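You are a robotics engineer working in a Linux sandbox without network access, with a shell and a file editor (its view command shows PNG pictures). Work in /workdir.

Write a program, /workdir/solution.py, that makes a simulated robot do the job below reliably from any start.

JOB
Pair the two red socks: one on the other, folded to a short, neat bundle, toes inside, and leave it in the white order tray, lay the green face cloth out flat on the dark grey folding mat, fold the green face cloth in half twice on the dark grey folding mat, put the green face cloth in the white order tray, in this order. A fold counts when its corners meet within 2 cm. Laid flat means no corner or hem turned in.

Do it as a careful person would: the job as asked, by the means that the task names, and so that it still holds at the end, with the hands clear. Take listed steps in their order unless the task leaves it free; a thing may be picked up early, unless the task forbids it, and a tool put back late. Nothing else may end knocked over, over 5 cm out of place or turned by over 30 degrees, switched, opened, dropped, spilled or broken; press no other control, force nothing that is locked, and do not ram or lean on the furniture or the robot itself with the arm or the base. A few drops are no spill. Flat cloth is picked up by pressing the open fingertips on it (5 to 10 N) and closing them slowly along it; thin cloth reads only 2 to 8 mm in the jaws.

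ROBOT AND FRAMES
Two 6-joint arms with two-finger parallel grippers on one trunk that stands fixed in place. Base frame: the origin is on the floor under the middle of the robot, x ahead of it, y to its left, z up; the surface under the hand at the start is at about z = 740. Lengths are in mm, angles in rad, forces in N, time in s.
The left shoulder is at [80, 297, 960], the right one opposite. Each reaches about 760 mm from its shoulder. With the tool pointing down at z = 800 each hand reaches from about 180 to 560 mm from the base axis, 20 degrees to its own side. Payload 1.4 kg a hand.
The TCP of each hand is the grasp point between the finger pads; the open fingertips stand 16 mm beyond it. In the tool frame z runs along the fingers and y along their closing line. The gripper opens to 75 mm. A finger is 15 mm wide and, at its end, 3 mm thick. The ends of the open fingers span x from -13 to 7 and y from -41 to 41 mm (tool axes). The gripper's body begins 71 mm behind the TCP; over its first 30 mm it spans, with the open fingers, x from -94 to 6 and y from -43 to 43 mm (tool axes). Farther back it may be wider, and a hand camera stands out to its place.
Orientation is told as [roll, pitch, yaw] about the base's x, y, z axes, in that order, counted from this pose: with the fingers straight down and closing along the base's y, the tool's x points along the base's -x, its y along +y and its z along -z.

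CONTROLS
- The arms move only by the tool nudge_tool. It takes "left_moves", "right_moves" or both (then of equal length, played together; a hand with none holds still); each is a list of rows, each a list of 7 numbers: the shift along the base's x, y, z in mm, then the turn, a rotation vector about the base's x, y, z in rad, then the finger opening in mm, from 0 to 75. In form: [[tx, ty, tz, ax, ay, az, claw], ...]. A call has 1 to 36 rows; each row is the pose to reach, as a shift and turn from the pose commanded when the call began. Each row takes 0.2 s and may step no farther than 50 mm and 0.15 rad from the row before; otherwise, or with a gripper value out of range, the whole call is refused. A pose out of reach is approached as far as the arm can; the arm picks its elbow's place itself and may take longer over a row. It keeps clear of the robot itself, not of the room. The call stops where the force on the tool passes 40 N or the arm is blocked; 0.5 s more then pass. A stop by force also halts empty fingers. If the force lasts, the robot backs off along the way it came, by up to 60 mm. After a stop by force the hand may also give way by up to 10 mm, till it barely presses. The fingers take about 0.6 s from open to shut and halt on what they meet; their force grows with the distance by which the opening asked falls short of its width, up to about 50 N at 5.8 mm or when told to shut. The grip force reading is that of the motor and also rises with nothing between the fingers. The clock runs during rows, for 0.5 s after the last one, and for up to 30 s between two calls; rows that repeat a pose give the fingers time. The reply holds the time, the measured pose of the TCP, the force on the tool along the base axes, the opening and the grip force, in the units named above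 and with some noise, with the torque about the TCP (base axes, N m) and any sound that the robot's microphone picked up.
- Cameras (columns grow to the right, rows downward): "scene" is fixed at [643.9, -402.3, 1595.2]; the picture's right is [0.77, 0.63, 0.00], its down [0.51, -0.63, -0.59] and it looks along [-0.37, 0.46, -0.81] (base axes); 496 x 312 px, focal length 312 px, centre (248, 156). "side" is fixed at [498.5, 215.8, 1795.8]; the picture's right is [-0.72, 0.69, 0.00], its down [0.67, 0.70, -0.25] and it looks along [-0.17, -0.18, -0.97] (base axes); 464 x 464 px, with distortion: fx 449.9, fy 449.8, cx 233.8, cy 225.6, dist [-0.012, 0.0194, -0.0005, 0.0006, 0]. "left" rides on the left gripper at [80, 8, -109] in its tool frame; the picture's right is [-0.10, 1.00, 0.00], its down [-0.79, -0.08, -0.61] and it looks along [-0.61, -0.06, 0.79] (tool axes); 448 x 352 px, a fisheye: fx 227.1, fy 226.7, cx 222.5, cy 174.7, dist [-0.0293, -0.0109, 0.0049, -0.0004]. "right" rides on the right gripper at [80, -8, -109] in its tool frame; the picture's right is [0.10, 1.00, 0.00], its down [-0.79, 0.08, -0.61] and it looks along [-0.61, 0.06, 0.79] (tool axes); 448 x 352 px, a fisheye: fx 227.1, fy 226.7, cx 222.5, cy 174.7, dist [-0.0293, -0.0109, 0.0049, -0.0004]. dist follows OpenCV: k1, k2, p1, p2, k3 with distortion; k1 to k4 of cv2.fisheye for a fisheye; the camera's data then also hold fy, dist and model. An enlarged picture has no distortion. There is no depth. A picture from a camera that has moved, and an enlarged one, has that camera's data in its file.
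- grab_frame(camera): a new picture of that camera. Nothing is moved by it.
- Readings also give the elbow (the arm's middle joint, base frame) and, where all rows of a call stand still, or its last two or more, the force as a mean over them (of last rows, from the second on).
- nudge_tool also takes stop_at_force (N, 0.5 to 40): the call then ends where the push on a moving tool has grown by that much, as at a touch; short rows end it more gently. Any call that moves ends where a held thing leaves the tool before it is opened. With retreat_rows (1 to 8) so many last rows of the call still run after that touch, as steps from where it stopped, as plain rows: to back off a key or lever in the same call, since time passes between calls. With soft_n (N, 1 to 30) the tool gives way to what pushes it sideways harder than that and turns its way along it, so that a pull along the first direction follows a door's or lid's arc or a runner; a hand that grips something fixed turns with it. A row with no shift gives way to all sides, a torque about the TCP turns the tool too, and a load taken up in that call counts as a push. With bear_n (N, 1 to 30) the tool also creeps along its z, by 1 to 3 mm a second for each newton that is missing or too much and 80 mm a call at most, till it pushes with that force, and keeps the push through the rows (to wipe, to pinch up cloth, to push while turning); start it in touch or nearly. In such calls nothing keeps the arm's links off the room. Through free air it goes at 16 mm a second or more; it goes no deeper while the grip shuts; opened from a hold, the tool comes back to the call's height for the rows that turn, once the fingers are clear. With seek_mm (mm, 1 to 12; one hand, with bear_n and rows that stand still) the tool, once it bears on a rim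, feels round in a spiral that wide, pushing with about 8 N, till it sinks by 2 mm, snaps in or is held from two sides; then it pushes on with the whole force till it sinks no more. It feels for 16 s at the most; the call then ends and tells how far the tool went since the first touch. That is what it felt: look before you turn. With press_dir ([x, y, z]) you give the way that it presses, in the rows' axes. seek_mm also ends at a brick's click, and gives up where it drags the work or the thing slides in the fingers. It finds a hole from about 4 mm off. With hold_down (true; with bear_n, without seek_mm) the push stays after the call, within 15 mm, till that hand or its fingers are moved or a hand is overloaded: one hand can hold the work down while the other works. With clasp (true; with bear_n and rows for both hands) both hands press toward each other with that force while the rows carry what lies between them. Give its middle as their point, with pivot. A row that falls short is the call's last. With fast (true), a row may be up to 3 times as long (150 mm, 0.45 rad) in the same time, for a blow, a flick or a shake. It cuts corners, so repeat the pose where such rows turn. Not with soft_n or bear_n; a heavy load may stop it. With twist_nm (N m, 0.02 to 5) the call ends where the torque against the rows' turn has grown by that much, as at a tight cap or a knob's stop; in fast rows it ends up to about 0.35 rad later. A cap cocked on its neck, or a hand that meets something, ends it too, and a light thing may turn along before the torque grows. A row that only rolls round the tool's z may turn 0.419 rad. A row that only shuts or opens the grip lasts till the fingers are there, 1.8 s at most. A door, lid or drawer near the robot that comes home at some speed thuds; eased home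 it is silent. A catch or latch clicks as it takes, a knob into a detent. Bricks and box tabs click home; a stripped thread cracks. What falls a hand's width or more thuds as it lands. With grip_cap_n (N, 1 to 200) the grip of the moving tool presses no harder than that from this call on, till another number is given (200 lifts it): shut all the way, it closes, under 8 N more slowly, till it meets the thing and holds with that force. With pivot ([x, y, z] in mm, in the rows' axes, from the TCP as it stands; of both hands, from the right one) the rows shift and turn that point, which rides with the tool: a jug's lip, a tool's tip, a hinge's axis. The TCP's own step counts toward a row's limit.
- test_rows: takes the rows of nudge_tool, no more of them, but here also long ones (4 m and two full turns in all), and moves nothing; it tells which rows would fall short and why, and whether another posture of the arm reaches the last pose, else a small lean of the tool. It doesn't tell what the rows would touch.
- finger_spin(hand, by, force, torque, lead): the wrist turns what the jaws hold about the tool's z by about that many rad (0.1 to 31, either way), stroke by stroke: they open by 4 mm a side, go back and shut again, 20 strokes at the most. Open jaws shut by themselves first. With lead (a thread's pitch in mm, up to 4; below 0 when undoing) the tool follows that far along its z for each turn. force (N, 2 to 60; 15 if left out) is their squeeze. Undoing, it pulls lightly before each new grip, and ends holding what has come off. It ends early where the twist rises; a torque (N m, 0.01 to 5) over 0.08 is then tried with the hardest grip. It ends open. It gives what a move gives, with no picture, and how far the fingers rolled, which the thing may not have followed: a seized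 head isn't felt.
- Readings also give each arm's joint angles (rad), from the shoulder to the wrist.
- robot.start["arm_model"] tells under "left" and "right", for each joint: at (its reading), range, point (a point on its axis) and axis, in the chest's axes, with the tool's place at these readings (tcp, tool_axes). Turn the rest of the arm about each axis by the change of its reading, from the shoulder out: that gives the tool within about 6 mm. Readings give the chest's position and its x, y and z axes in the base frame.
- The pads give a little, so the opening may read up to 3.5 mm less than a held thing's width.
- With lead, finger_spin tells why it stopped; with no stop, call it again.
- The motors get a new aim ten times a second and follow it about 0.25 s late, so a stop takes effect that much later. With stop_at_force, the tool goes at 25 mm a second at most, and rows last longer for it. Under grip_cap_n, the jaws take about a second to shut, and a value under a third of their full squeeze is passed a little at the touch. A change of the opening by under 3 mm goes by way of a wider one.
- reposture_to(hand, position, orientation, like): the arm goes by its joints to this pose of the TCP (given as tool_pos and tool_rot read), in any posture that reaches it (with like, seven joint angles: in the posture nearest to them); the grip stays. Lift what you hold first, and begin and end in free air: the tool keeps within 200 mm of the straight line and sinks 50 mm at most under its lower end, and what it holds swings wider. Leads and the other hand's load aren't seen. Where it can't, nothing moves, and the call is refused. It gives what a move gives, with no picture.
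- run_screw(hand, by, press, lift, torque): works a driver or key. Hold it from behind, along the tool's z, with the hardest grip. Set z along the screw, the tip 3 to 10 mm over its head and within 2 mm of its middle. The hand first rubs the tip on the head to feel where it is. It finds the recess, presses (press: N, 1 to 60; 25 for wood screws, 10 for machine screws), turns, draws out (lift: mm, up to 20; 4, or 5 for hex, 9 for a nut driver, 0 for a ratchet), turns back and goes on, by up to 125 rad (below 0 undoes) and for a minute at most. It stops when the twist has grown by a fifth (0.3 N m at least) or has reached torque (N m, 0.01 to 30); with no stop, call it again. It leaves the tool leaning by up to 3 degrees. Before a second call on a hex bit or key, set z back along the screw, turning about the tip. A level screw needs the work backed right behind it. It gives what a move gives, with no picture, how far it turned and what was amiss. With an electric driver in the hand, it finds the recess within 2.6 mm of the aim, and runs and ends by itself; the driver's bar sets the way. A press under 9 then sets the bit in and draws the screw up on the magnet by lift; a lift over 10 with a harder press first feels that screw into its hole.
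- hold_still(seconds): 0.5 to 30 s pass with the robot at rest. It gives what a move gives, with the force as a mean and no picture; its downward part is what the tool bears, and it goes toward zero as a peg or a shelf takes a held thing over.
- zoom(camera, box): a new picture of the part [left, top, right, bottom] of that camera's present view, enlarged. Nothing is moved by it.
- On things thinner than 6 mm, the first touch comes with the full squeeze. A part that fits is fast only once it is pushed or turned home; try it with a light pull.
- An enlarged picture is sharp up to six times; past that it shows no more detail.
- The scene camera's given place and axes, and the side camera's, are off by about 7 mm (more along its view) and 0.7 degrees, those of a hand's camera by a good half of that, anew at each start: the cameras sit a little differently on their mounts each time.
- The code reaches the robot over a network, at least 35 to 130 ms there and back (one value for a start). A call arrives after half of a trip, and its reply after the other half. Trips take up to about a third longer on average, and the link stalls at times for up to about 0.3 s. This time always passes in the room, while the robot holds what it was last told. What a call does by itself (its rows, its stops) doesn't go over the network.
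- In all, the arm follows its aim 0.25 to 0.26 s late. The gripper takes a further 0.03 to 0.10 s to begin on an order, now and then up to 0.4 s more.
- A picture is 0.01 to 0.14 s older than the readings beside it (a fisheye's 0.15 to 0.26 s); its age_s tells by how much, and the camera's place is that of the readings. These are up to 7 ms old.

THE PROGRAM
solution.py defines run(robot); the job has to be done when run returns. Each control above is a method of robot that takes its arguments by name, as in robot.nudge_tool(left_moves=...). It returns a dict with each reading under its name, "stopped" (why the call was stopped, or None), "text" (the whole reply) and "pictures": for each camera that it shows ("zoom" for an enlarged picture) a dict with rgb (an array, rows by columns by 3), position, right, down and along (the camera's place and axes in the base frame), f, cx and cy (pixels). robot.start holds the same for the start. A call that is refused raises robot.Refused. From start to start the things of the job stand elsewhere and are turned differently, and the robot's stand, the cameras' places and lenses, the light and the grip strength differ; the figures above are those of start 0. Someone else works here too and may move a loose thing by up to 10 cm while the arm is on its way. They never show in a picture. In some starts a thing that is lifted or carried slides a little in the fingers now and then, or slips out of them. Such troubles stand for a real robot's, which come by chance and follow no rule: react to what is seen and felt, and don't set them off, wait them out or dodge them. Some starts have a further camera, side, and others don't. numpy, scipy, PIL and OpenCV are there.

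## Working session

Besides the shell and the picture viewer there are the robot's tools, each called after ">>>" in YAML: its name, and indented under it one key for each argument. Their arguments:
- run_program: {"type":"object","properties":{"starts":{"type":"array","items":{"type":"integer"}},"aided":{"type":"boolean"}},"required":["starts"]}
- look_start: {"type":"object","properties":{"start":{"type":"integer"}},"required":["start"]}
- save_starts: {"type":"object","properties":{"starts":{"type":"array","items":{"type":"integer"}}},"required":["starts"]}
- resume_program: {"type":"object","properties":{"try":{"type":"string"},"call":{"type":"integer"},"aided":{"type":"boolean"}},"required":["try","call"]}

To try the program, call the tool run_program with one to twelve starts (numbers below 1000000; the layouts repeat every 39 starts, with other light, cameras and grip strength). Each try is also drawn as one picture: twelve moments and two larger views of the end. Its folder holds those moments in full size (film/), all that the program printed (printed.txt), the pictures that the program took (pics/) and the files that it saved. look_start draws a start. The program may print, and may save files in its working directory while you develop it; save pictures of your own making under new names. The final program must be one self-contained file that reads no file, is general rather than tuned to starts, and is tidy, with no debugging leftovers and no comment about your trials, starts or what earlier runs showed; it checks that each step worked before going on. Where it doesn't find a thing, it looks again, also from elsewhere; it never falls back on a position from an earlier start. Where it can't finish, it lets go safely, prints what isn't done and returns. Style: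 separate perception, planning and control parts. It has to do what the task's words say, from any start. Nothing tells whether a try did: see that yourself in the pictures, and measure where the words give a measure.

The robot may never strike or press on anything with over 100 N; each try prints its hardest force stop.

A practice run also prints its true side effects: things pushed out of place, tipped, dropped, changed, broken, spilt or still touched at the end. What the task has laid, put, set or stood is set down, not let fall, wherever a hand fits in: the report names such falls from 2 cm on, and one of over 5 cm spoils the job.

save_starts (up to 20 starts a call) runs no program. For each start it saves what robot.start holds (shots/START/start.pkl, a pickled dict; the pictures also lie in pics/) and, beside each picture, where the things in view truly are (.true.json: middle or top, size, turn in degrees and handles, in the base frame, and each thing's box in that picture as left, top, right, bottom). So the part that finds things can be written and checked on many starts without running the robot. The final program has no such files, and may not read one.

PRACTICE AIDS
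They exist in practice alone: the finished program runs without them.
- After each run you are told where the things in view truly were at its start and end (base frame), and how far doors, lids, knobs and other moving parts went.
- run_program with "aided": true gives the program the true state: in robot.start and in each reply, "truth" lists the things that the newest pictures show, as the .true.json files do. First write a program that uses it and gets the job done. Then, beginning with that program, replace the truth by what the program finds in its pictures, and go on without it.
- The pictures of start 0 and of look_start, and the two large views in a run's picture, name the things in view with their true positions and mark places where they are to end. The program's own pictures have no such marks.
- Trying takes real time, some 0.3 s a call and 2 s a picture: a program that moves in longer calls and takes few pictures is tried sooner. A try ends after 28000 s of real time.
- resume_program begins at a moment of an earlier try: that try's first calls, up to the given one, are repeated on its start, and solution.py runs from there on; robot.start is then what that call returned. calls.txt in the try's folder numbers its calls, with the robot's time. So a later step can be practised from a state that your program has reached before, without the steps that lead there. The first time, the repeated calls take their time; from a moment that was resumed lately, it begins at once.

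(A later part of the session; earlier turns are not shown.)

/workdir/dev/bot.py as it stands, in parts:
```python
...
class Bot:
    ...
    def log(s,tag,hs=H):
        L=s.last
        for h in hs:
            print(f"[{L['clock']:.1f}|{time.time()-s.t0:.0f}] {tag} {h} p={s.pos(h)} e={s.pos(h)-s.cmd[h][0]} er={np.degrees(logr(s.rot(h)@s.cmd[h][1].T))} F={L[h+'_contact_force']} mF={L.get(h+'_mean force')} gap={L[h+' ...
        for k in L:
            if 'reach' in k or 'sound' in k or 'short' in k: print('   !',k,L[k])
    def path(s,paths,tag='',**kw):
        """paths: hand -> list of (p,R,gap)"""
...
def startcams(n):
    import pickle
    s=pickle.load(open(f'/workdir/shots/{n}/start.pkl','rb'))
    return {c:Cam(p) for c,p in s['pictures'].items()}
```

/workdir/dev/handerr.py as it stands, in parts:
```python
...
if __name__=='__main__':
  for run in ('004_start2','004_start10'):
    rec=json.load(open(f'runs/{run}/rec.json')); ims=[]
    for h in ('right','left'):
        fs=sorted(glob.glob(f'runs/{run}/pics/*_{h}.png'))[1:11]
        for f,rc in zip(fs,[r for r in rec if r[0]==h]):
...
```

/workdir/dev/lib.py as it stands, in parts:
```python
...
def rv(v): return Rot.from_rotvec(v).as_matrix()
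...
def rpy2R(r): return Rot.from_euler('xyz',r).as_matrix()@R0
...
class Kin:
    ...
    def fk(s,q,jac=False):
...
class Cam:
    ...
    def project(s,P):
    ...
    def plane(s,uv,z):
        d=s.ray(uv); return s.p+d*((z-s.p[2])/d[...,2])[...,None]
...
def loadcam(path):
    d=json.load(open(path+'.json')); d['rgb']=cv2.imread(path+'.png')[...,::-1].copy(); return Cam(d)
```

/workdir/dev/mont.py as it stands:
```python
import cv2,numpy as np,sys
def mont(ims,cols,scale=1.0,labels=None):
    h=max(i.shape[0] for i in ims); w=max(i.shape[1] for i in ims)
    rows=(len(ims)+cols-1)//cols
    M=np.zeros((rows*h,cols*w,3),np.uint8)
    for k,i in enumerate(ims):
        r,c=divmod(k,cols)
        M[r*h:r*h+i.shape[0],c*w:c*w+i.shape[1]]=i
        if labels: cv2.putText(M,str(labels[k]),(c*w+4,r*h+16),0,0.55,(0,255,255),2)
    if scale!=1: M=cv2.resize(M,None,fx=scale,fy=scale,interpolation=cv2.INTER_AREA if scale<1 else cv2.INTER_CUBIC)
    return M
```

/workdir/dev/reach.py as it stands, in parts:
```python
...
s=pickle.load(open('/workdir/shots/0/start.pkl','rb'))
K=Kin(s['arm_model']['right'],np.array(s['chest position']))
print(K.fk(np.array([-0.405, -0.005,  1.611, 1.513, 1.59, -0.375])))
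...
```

```bash
cd /workdir; cat > dev/col.py <<'E'
import sys; sys.path.insert(0,'/workdir/dev')
from bot import *
import matplotlib
E
python3 dev/col.py 2>&1 | tail -1; cat > dev/col.py <<'E'
import sys,os; sys.path.insert(0,'/workdir/dev')
from bot import *
def truth(s):
    th={}
    for cam in ['scene','side','left','right']:
        for t in json.load(open(f'/workdir/shots/{s}/pics/000_{cam}.true.json'))['things']:
            th[(t['name'],tuple(t.get('centre',t.get('top'))))]=t
    return list(th.values())
if __name__=='__main__':
  np.set_printoptions(precision=2)
  D={}
  for s in range(39):
    T=truth(s); cams=startcams(s)
    g=lambda n:[t for t in T if t['name']==n]
    m=np.array(g('dark grey folding mat')[0]['top']); tr=[t for t in g('white order tray') if 'top' in t][0]['top']
    pts={'mat':m+[150,-120,0],'table':m+[260,-120,0],'sock':np.array(g('red sock')[1]['centre'])+[22,0,6],'cloth':np.array(g('green face cloth')[0]['centre']),'tray':np.array(tr)+[70,0,0]}
    for c in ('scene','side'):
        for k,p in pts.items():
            u,v=np.round(cams[c].project(p)).astype(int)
            pat=cams[c].rgb[max(v-2,0):v+3,max(u-2,0):u+3].reshape(-1,3)
            if len(pat): D.setdefault((c,k),[]).append(np.median(pat,0))
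  for k,v in D.items():
    v=np.array(v)+1; L=np.log(v)
    f=np.c_[v.mean(1),L[:,0]-L[:,1],(L[:,0]+L[:,1])/2-L[:,2]]
    print(k,len(v),'I',np.percentile(f[:,0],[0,10,50,90,100]).round(),'r-g',np.percentile(f[:,1],[0,10,50,90,100]),'y-b',np.percentile(f[:,2],[0,10,50,90,100]))
E
python3 dev/col.py
```

```text
ModuleNotFoundError: No module named 'matplotlib'
('scene', 'mat') 39 I [ 72.  77.  84.  97. 138.] r-g [-0.2  -0.17 -0.13 -0.07  0.  ] y-b [-0.24 -0.2  -0.15 -0.07  0.  ]
('scene', 'table') 39 I [132. 139. 151. 171. 235.] r-g [-0.03  0.01  0.04  0.09  0.16] y-b [0.11 0.16 0.21 0.28 0.36]
('scene', 'sock') 39 I [ 70.  71.  79.  97. 128.] r-g [0.64 0.67 0.71 0.76 0.83] y-b [0.29 0.34 0.4  0.45 0.55]
('scene', 'cloth') 39 I [ 32.  35.  55.  77. 106.] r-g [-0.88 -0.68 -0.59 -0.52 -0.49] y-b [-0.2  -0.13 -0.06  0.02  0.11]
('scene', 'tray') 39 I [160. 169. 188. 217. 256.] r-g [-0.11 -0.08 -0.04  0.01  0.07] y-b [-0.09 -0.05 -0.    0.04  0.13]
('side', 'mat') 39 I [57. 66. 77. 89. 98.] r-g [-0.21 -0.17 -0.14 -0.09 -0.05] y-b [-0.23 -0.21 -0.16 -0.11 -0.05]
('side', 'table') 39 I [106. 117. 140. 161. 168.] r-g [-0.02  0.    0.04  0.06  0.1 ] y-b [0.12 0.17 0.21 0.27 0.33]
('side', 'sock') 39 I [54. 63. 73. 84. 97.] r-g [0.64 0.67 0.7  0.74 0.77] y-b [0.28 0.34 0.38 0.44 0.51]
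('side', 'cloth') 39 I [38. 48. 68. 82. 90.] r-g [-0.69 -0.61 -0.53 -0.49 -0.45] y-b [-0.16 -0.1  -0.06 -0.01  0.04]
('side', 'tray') 39 I [133. 148. 173. 197. 209.] r-g [-0.11 -0.08 -0.05 -0.02  0.02] y-b [-0.09 -0.05 -0.02  0.03  0.08]
```

```bash
cd /workdir; cat > dev/tips.py <<'E'
import sys,pickle; sys.path.insert(0,'/workdir/dev')
from bot import *
from mont import mont
ims=[]
for s in range(0,12):
    st=pickle.load(open(f'shots/{s}/start.pkl','rb'))
    for h in H:
        c=Cam(st['pictures'][h]); p=np.array(st[h+'_tool_pos']); R=rpy2R(st[h+'_tool_rot'])
        if s<3: print(R.T@(c.p-p), (c.M@R).round(3).tolist(), c.f, c.c, c.rgb.shape)
        im=cv2.resize(c.rgb[115:195,135:315,::-1],None,fx=2.5,fy=2.5,interpolation=cv2.INTER_CUBIC)
        for q in [(7,38,16),(7,-38,16),(-13,38,16),(-13,-38,16),(0,0,0),(0,0,16)]:
            u=(c.project(p+R@np.array(q,float))-[135,115]+.5)*2.5-.5
            cv2.circle(im,tuple(np.round(u).astype(int)),2,(0,255,255),-1)
        ims.append(im)
cv2.imwrite('dev/m1.png',mont(ims[:16],4))
E
python3 dev/tips.py; ls runs/004_start2/pics | grep png | tr '\n' ' '
```

```text
[  80.4    7.9 -110.7] [[-0.097, 0.995, -0.001], [-0.788, -0.077, -0.611], [-0.608, -0.059, 0.792]] 227.1 [222.5 174.7] (352, 448, 3)
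[  80.1   -7.5 -108.7] [[0.098, 0.995, -0.001], [-0.787, 0.077, -0.612], [-0.608, 0.061, 0.791]] 227.1 [222.5 174.7] (352, 448, 3)
[  80.4    7.8 -110.3] [[-0.098, 0.995, 0.002], [-0.787, -0.076, -0.612], [-0.609, -0.061, 0.791]] 227.1 [222.5 174.7] (352, 448, 3)
[  80.2   -7.5 -108.7] [[0.097, 0.995, 0.001], [-0.788, 0.077, -0.611], [-0.608, 0.058, 0.792]] 227.1 [222.5 174.7] (352, 448, 3)
[  80.3    7.9 -110.3] [[-0.096, 0.995, 0.0], [-0.788, -0.076, -0.611], [-0.608, -0.059, 0.792]] 227.1 [222.5 174.7] (352, 448, 3)
[  81.3   -7.4 -107.8] [[0.098, 0.995, 0.001], [-0.787, 0.078, -0.611], [-0.608, 0.059, 0.791]] 227.1 [222.5 174.7] (352, 448, 3)
000_left.png 000_right.png 000_scene.png 000_side.png 005_right.png 008_right.png 012_right.png 015_right.png 019_right.png 022_right.png 026_right.png 029_right.png 033_right.png 036_right.png 039_right.png 041_right.png 042_zoom.png 045_right.png 046_zoom.png 049_right.png 051_right.png 052_zoom.png 055_right.png 056_zoom.png 063_left.png 066_left.png 070_left.png 073_left.png 077_left.png 080_left.png 084_left.png 088_left.png 091_left.png 095_left.png 097_left.png 099_left.png 100_zoom.png 103_left.png 104_zoom.png 107_left.png 109_left.png 110_zoom.png 113_left.png 114_zoom.png 
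```

View /workdir/dev/m1.png

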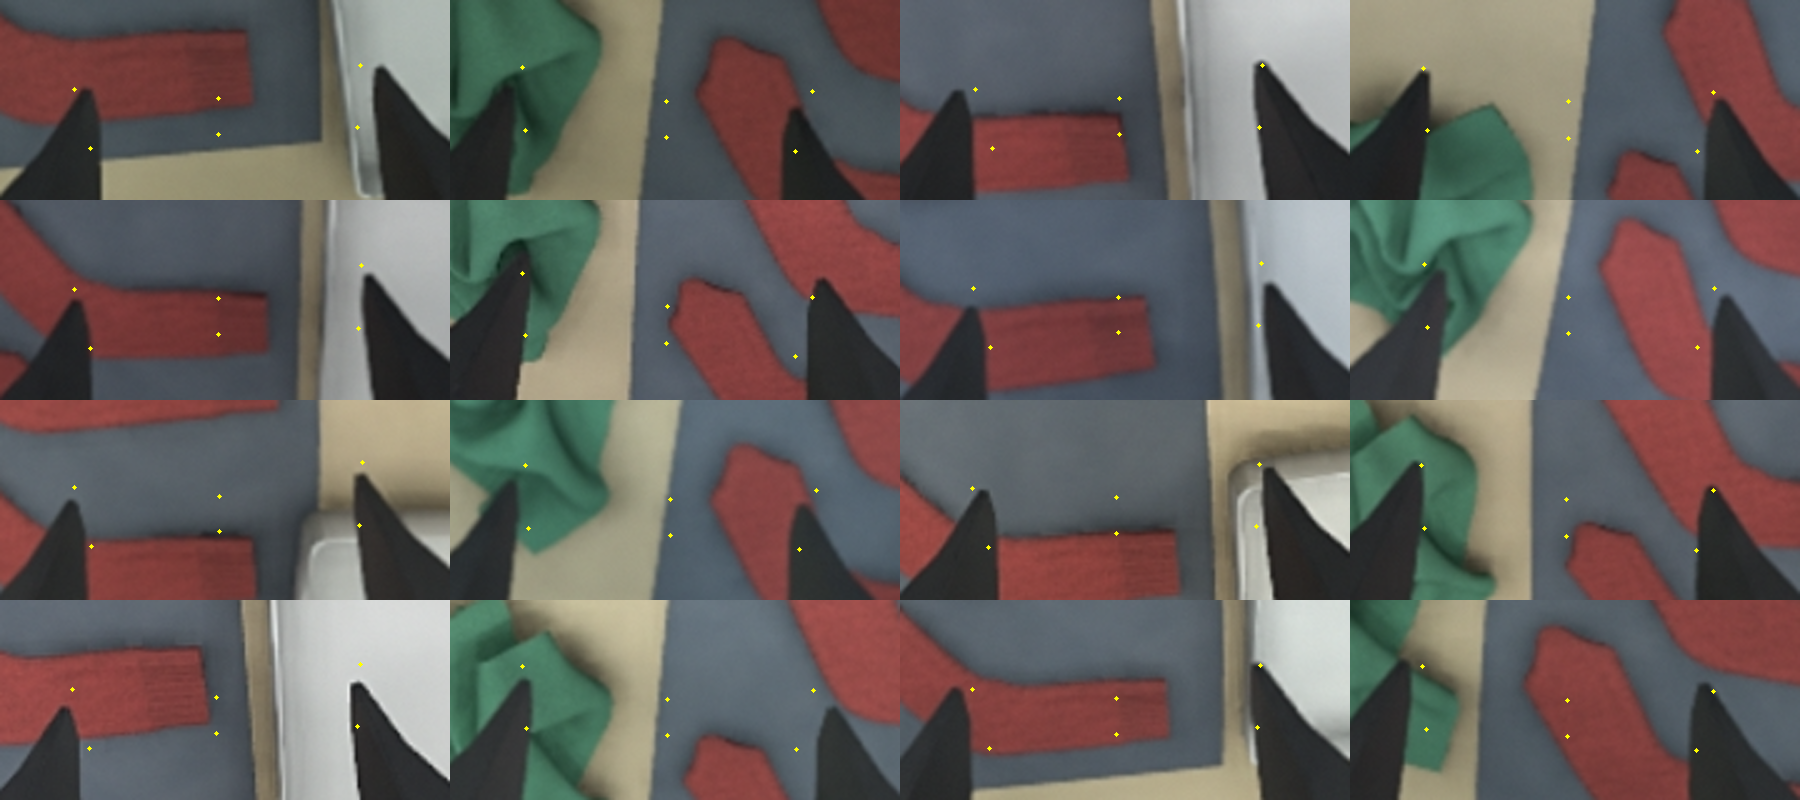

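```bash
cd /workdir; cat > dev/calib.py <<'E'
import sys,glob,pickle; sys.path.insert(0,'/workdir/dev')
from bot import *
from scipy.optimize import least_squares
from scipy.ndimage import map_coordinates, gaussian_filter1d
def chroma(rgb,blur=0.8):
    im=cv2.GaussianBlur(rgb.astype(np.float32),(0,0),blur)+3; L=np.log(im)
    return L[...,0]-L[...,1],(L[...,0]+L[...,1])/2-L[...,2],im.mean(2)
def corners(m):
    c,s=np.cos(m[2]),np.sin(m[2])
    return np.array([[-1,-1],[1,-1],[1,1],[-1,1]])*np.array(m[3:5])/2@np.array([[c,s],[-s,c]])+m[:2]
def edges(cam,m,W=45,hand=False):
    im=cam.rgb.astype(np.float32); yel=cv2.GaussianBlur((im[...,0]+im[...,1])/2-im[...,2],(0,0),0.6)
    u,v,I=chroma(cam.rgb)
    C=corners(m); out=[]; ts=np.arange(-W,W+.1,.5)
    for i in range(4):
        a,b=C[i],C[(i+1)%4]; Ln=np.linalg.norm(b-a); t=(b-a)/Ln; n=np.array([t[1],-t[0]])
        al=np.arange(4,Ln-3,4.)
        P=a+al[:,None,None]*t+ts[None,:,None]*n
        uv=cam.project(np.concatenate([P,np.full(P.shape[:2]+(1,),742.)],-1))
        smp=lambda A: map_coordinates(A,[uv[...,1],uv[...,0]],order=1,cval=np.nan)
        Y,U,V,B=smp(yel),smp(u),smp(v),smp(I)
        g=gaussian_filter1d(Y,3,axis=1,order=1)
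        sh=lambda A,k: np.roll(A,-k,1)
        ok=(sh(V,10)-sh(V,-10)>0.2)&(np.abs(sh(U,10)-0.04)<0.2)&(np.abs(sh(U,-10)+0.12)<0.18)&(sh(B,-10)>0.38*sh(B,10))&(sh(B,-10)<0.8*sh(B,10))
        ok[:,:10]=ok[:,-10:]=False
        g=np.nan_to_num(np.where(ok,g,0)); k=g.argmax(1); j=np.nonzero(g.max(1)>1)[0]
        if len(j)<12: continue
        x,y=al[j],ts[k[j]]
        best=None
        for sl in np.arange(-.2,.2,.004):
            r=y-sl*x; inl=np.abs(r[:,None]-r[None])<1.2; q=inl.sum(1).argmax()
            if best is None or inl[q].sum()>best.sum(): best=inl[q]
        if best.sum()<15: continue
        jj=j[best]; out.append((i,uv[jj,k[jj]]))
    return out
def tips(cam,p,R,gap):
    res=[]
    I=cv2.GaussianBlur(cam.rgb.astype(np.float32).max(2),(0,0),.5)
    for sg in (-1,1):
        q=cam.project(p+R@[5,sg*(gap/2+1.5),16]); x,y=np.round(q).astype(int)
        win=I[y-22:y+40,x-24:x+24]
        dark=np.percentile(win,6); bg=np.median(win[:10])
        if bg<dark*1.8: res.append(None); continue
        big=cv2.resize(win,None,fx=4,fy=4,interpolation=cv2.INTER_LINEAR)
        n,lab,st,_=cv2.connectedComponentsWithStats((big<(dark+min(bg,2.8*dark))/2).astype(np.uint8))
        k=1+st[1:,4].argmax(); ys,xs=np.nonzero(lab==k); top=ys<ys.min()+8
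        if ys.min()==0: res.append(None); continue
        res.append(np.array([(xs[top].mean()+.5)/4-.5+x-24,(ys.min()+.5)/4-.5+y-22]))
    return res
if __name__=='__main__':
  m=np.array([450,-20,0,390,330.])
  for run,s in (('004_start2',2),('004_start10',10)):
    st=pickle.load(open(f'shots/{s}/start.pkl','rb'))
    rec=json.load(open(f'runs/{run}/rec.json'))
    for h in ('right','left'):
        K=Kin(st['arm_model'][h],np.array(st['chest position'])); V=[]
        fs=sorted(glob.glob(f'runs/{run}/pics/*_{h}.png'))[1:11]
        for f,rc in zip(fs,[r for r in rec if r[0]==h]):
            cam=loadcam(f[:-4]); R=rpy2R(rc[2]); p=np.array(rc[1]); q=np.array(rc[3])[K.idx]
            V.append(dict(cam=cam,p=p,R=R,q=q,J=K.fk(q,True)[2],e=edges(cam,m),t=tips(cam,p,R,75),off=R.T@(cam.p-p),Mt=cam.M@R))
        print(run,h,'tips',[[None if t is None else t.round(1).tolist() for t in v['t']] for v in V[:4]],'edges',[len(v['e']) for v in V], 'off sd',np.std([v['off'] for v in V],0))
        C=corners(m)
        def pose(x,v):
            d=v['J']@x[:6]; R=rv(d[3:]/200)@rv(x[15:18])@v['R']; p=v['p']+d[:3]+x[12:15]
            c=Cam.__new__(Cam); c.__dict__.update(v['cam'].__dict__); c.p=p+R@(v['off']+x[6:9]); c.M=v['Mt']@rv(x[9:12])@R.T
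            return p,R,c
        def vres(x,v):
            p,R,c=pose(x,v); o=[]
            for i,uv in v['e']:
                a,b=C[i],C[(i+1)%4]; t=(b-a)/np.linalg.norm(b-a); P=c.plane(uv,742)
                o.append(((P[:,:2]-a)@[t[1],-t[0]]))
            return o
        def fit(V,sig):
            def res(x):
                o=[x/sig]
                for v in V:
                    o+= [r/2/np.sqrt(len(r)/2) for r in vres(x,v)]
                    p,R,c=pose(x,v)
                    for sg,t in zip((-1,1),v['t']):
                        if t is not None: o.append((c.project(p+R@[5,sg*39,16])-t)/2)
                return np.concatenate(o)
            return least_squares(res,np.zeros(18),x_scale=sig,loss='soft_l1').x
        for name,sig in (('joints',np.r_[[.03]*6,[2.5]*3,[.005]*3,[.01]*3,[1e-5]*3]),('joints+base',np.r_[[.03]*6,[2.5]*3,[.005]*3,[4]*3,[.01]*3])):
            x=fit(V,sig)
            print(' ',name,'dq',np.degrees(x[:6]),'mount',x[6:9],np.degrees(x[9:12]),'base',x[12:15],np.degrees(x[15:]))
            print('    all :',[[round(float(r.mean()),1) for r in vres(x,v)] for v in V])
E
python3 dev/calib.py
```

```text
004_start2 right tips [[[163.6, 135.4], [283.5, 145.9]], [[163.3, 135.6], [283.5, 146.4]], [[163.3, 135.6], [283.5, 146.6]], [[163.7, 135.1], [283.7, 146.6]]] edges [3, 4, 4, 3, 3, 2, 3, 3, 4, 4] off sd [0.3 0.2 0.1]
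  joints dq [ 0.9 -0.6  0.8 -1.2  2.5  2.3] mount [-5.  -2.3 -4.7] [ 0.6 -0.   0. ] base [-0. -0. -0.] [-0. -0. -0.]
    all : [[0.9, 0.7, 0.4], [-1.6, 0.7, 1.9, 0.5], [1.0, -1.9, -0.6, -0.7], [-0.4, -0.5, 1.3], [1.0, -1.1, -0.6], [-0.6, -0.8], [0.6, 0.4, -0.8], [0.4, 0.1, 0.1], [0.1, 2.0, 2.2, -1.0], [-0.1, -1.4, 1.1, -0.4]]
  joints+base dq [ 0.8 -0.3  0.6 -0.8  1.5  2.4] mount [-6.4 -1.4 -3.2] [ 0.2 -0.2  0. ] base [-0.5 -1.7  1.2] [-0.1 -1.2  0.1]
    all : [[1.2, -0.5, -0.8], [-1.6, 0.8, 1.0, 0.2], [0.8, -1.0, 0.1, -0.5], [-0.9, -0.3, 1.3], [0.8, 0.3, 0.3], [-0.9, -0.8], [-0.2, 0.2, -0.8], [-0.7, 0.6, 0.4], [0.3, 2.0, 0.8, -0.5], [-0.0, -1.3, -0.6, 0.2]]
004_start2 left tips [[[164.8, 155.4], [282.2, 143.9]], [[164.7, 155.6], [282.3, 144.6]], [[164.9, 154.6], [282.0, 144.6]], [[164.8, 154.9], [277.5, 144.1]]] edges [4, 4, 3, 2, 3, 3, 3, 3, 3, 3] off sd [0.2 0.3 0.2]
  joints dq [-1.2  0.2 -0.1  2.2 -1.6  2.6] mount [0.3 1.2 0.9] [-0.8 -0.3 -0.2] base [ 0.  0. -0.] [ 0. -0. -0.]
    all : [[-0.3, -2.9, -1.4, 0.6], [3.8, 2.1, -1.6, -0.7], [-2.8, 0.8, 2.6], [-1.1, 4.3], [0.5, 0.8, 2.5], [2.5, -0.6, -0.6], [-4.0, 0.2, 2.8], [-2.9, -1.6, 1.8], [4.2, 0.2, -1.4], [3.5, -0.4, -0.8]]
  joints+base dq [-0.6  0.1  0.1  2.7 -3.   2.7] mount [ 1.3 -0.1 -0.1] [-0.3 -0.2 -0.2] base [10.8  6.4 -1. ] [ 0.2 -1.  -0. ]
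    all : [[-0.4, -2.2, -0.3, 0.1], [1.9, 0.9, -1.2, -0.5], [-1.1, 1.0, 0.9], [-0.4, 2.3], [0.4, 0.5, 0.3], [-0.2, -1.0, -0.7], [-1.0, 0.3, -0.4], [0.3, 0.3, -0.4], [0.9, 1.2, -1.4], [-0.4, 0.3, -0.8]]
004_start10 right tips [[[164.0, 145.4], [276.5, 155.1]], [[164.0, 145.9], [276.1, 154.9]], [[163.8, 146.1], [276.4, 155.4]], [[164.1, 145.6], [276.5, 155.4]]] edges [4, 4, 4, 3, 3, 2, 3, 3, 4, 4] off sd [0.3 0.2 0.1]
  joints dq [ 0.4 -0.5  0.7 -0.2  1.8  3.4] mount [ 6.   0.6 -8.2] [ 0.2 -0.1 -0.1] base [ 0. -0. -0.] [-0. -0. -0.]
    all : [[1.2, 0.0, -1.4, -1.5], [-1.7, 0.9, 2.2, 0.5], [0.2, -3.5, -1.0, 0.9], [-1.2, 0.3, 2.7], [1.1, 0.7, 0.1], [-0.6, 0.4], [0.9, 0.7, -1.0], [0.6, -0.5, -0.9], [-0.1, 1.6, 2.3, -0.8], [-0.2, -1.0, 1.2, -0.6]]
  joints+base dq [ 0.7 -0.5  0.7  0.1  1.1  3.3] mount [ 5.6  1.2 -7.7] [-0.1 -0.1 -0.1] base [ 2.7 -2.9  0.2] [-0.1 -0.7 -0.3]
    all : [[1.4, -0.5, -1.9, -1.2], [-1.7, 0.9, 1.3, 0.5], [0.2, -2.4, -0.1, 0.5], [-1.2, 0.2, 2.1], [1.1, 1.6, -0.2], [-0.6, -0.6], [-0.3, 0.6, -0.5], [-0.6, 0.2, -0.1], [0.1, 1.4, 0.9, -0.4], [-0.0, -1.0, -0.4, -0.2]]
004_start10 left tips [[[163.2, 149.6], [285.6, 138.4]], [[163.1, 149.9], [285.6, 138.9]], [[181.1, 146.9], [285.7, 138.1]], [[163.2, 149.4], [278.0, 128.9]]] edges [4, 4, 4, 3, 3, 2, 3, 3, 4, 3] off sd [0.3 0.2 0.1]
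  joints dq [ 0.4 -0.4  0.8 -2.4 -0.4  1.8] mount [-0.5 -0.1  0. ] [-0.5  0.6 -0.1] base [-0.  0. -0.] [ 0. -0.  0.]
    all : [[0.7, 3.2, 1.6, -2.7], [0.5, 0.6, -0.8, -1.0], [2.3, -3.2, -0.4, -0.9], [-0.5, 0.3, 0.4], [-2.0, -0.3, -2.3], [-3.4, -1.4], [1.8, -1.8, -3.8], [5.1, -2.2, -2.0], [-1.7, 1.9, 2.4, -4.1], [-1.5, 1.7, -3.8]]
  joints+base dq [ 0.1  0.5 -1.1 -2.4 -1.1  1.6] mount [-2.9 -1.3  2.5] [-0.1  0.4 -0.1] base [-13.4   5.8  -0.7] [ 0.4 -0.6  0.5]
    all : [[-1.3, -0.2, 1.0, -1.0], [1.3, 0.1, -1.1, 0.5], [0.3, -2.5, 0.3, -0.3], [-0.3, -0.2, 1.4], [0.6, 0.5, -0.6], [0.1, -1.2], [-0.6, -0.2, -1.1], [0.9, -0.0, -0.1], [0.2, 1.1, 1.1, -1.0], [-0.2, 0.5, -0.5]]
```

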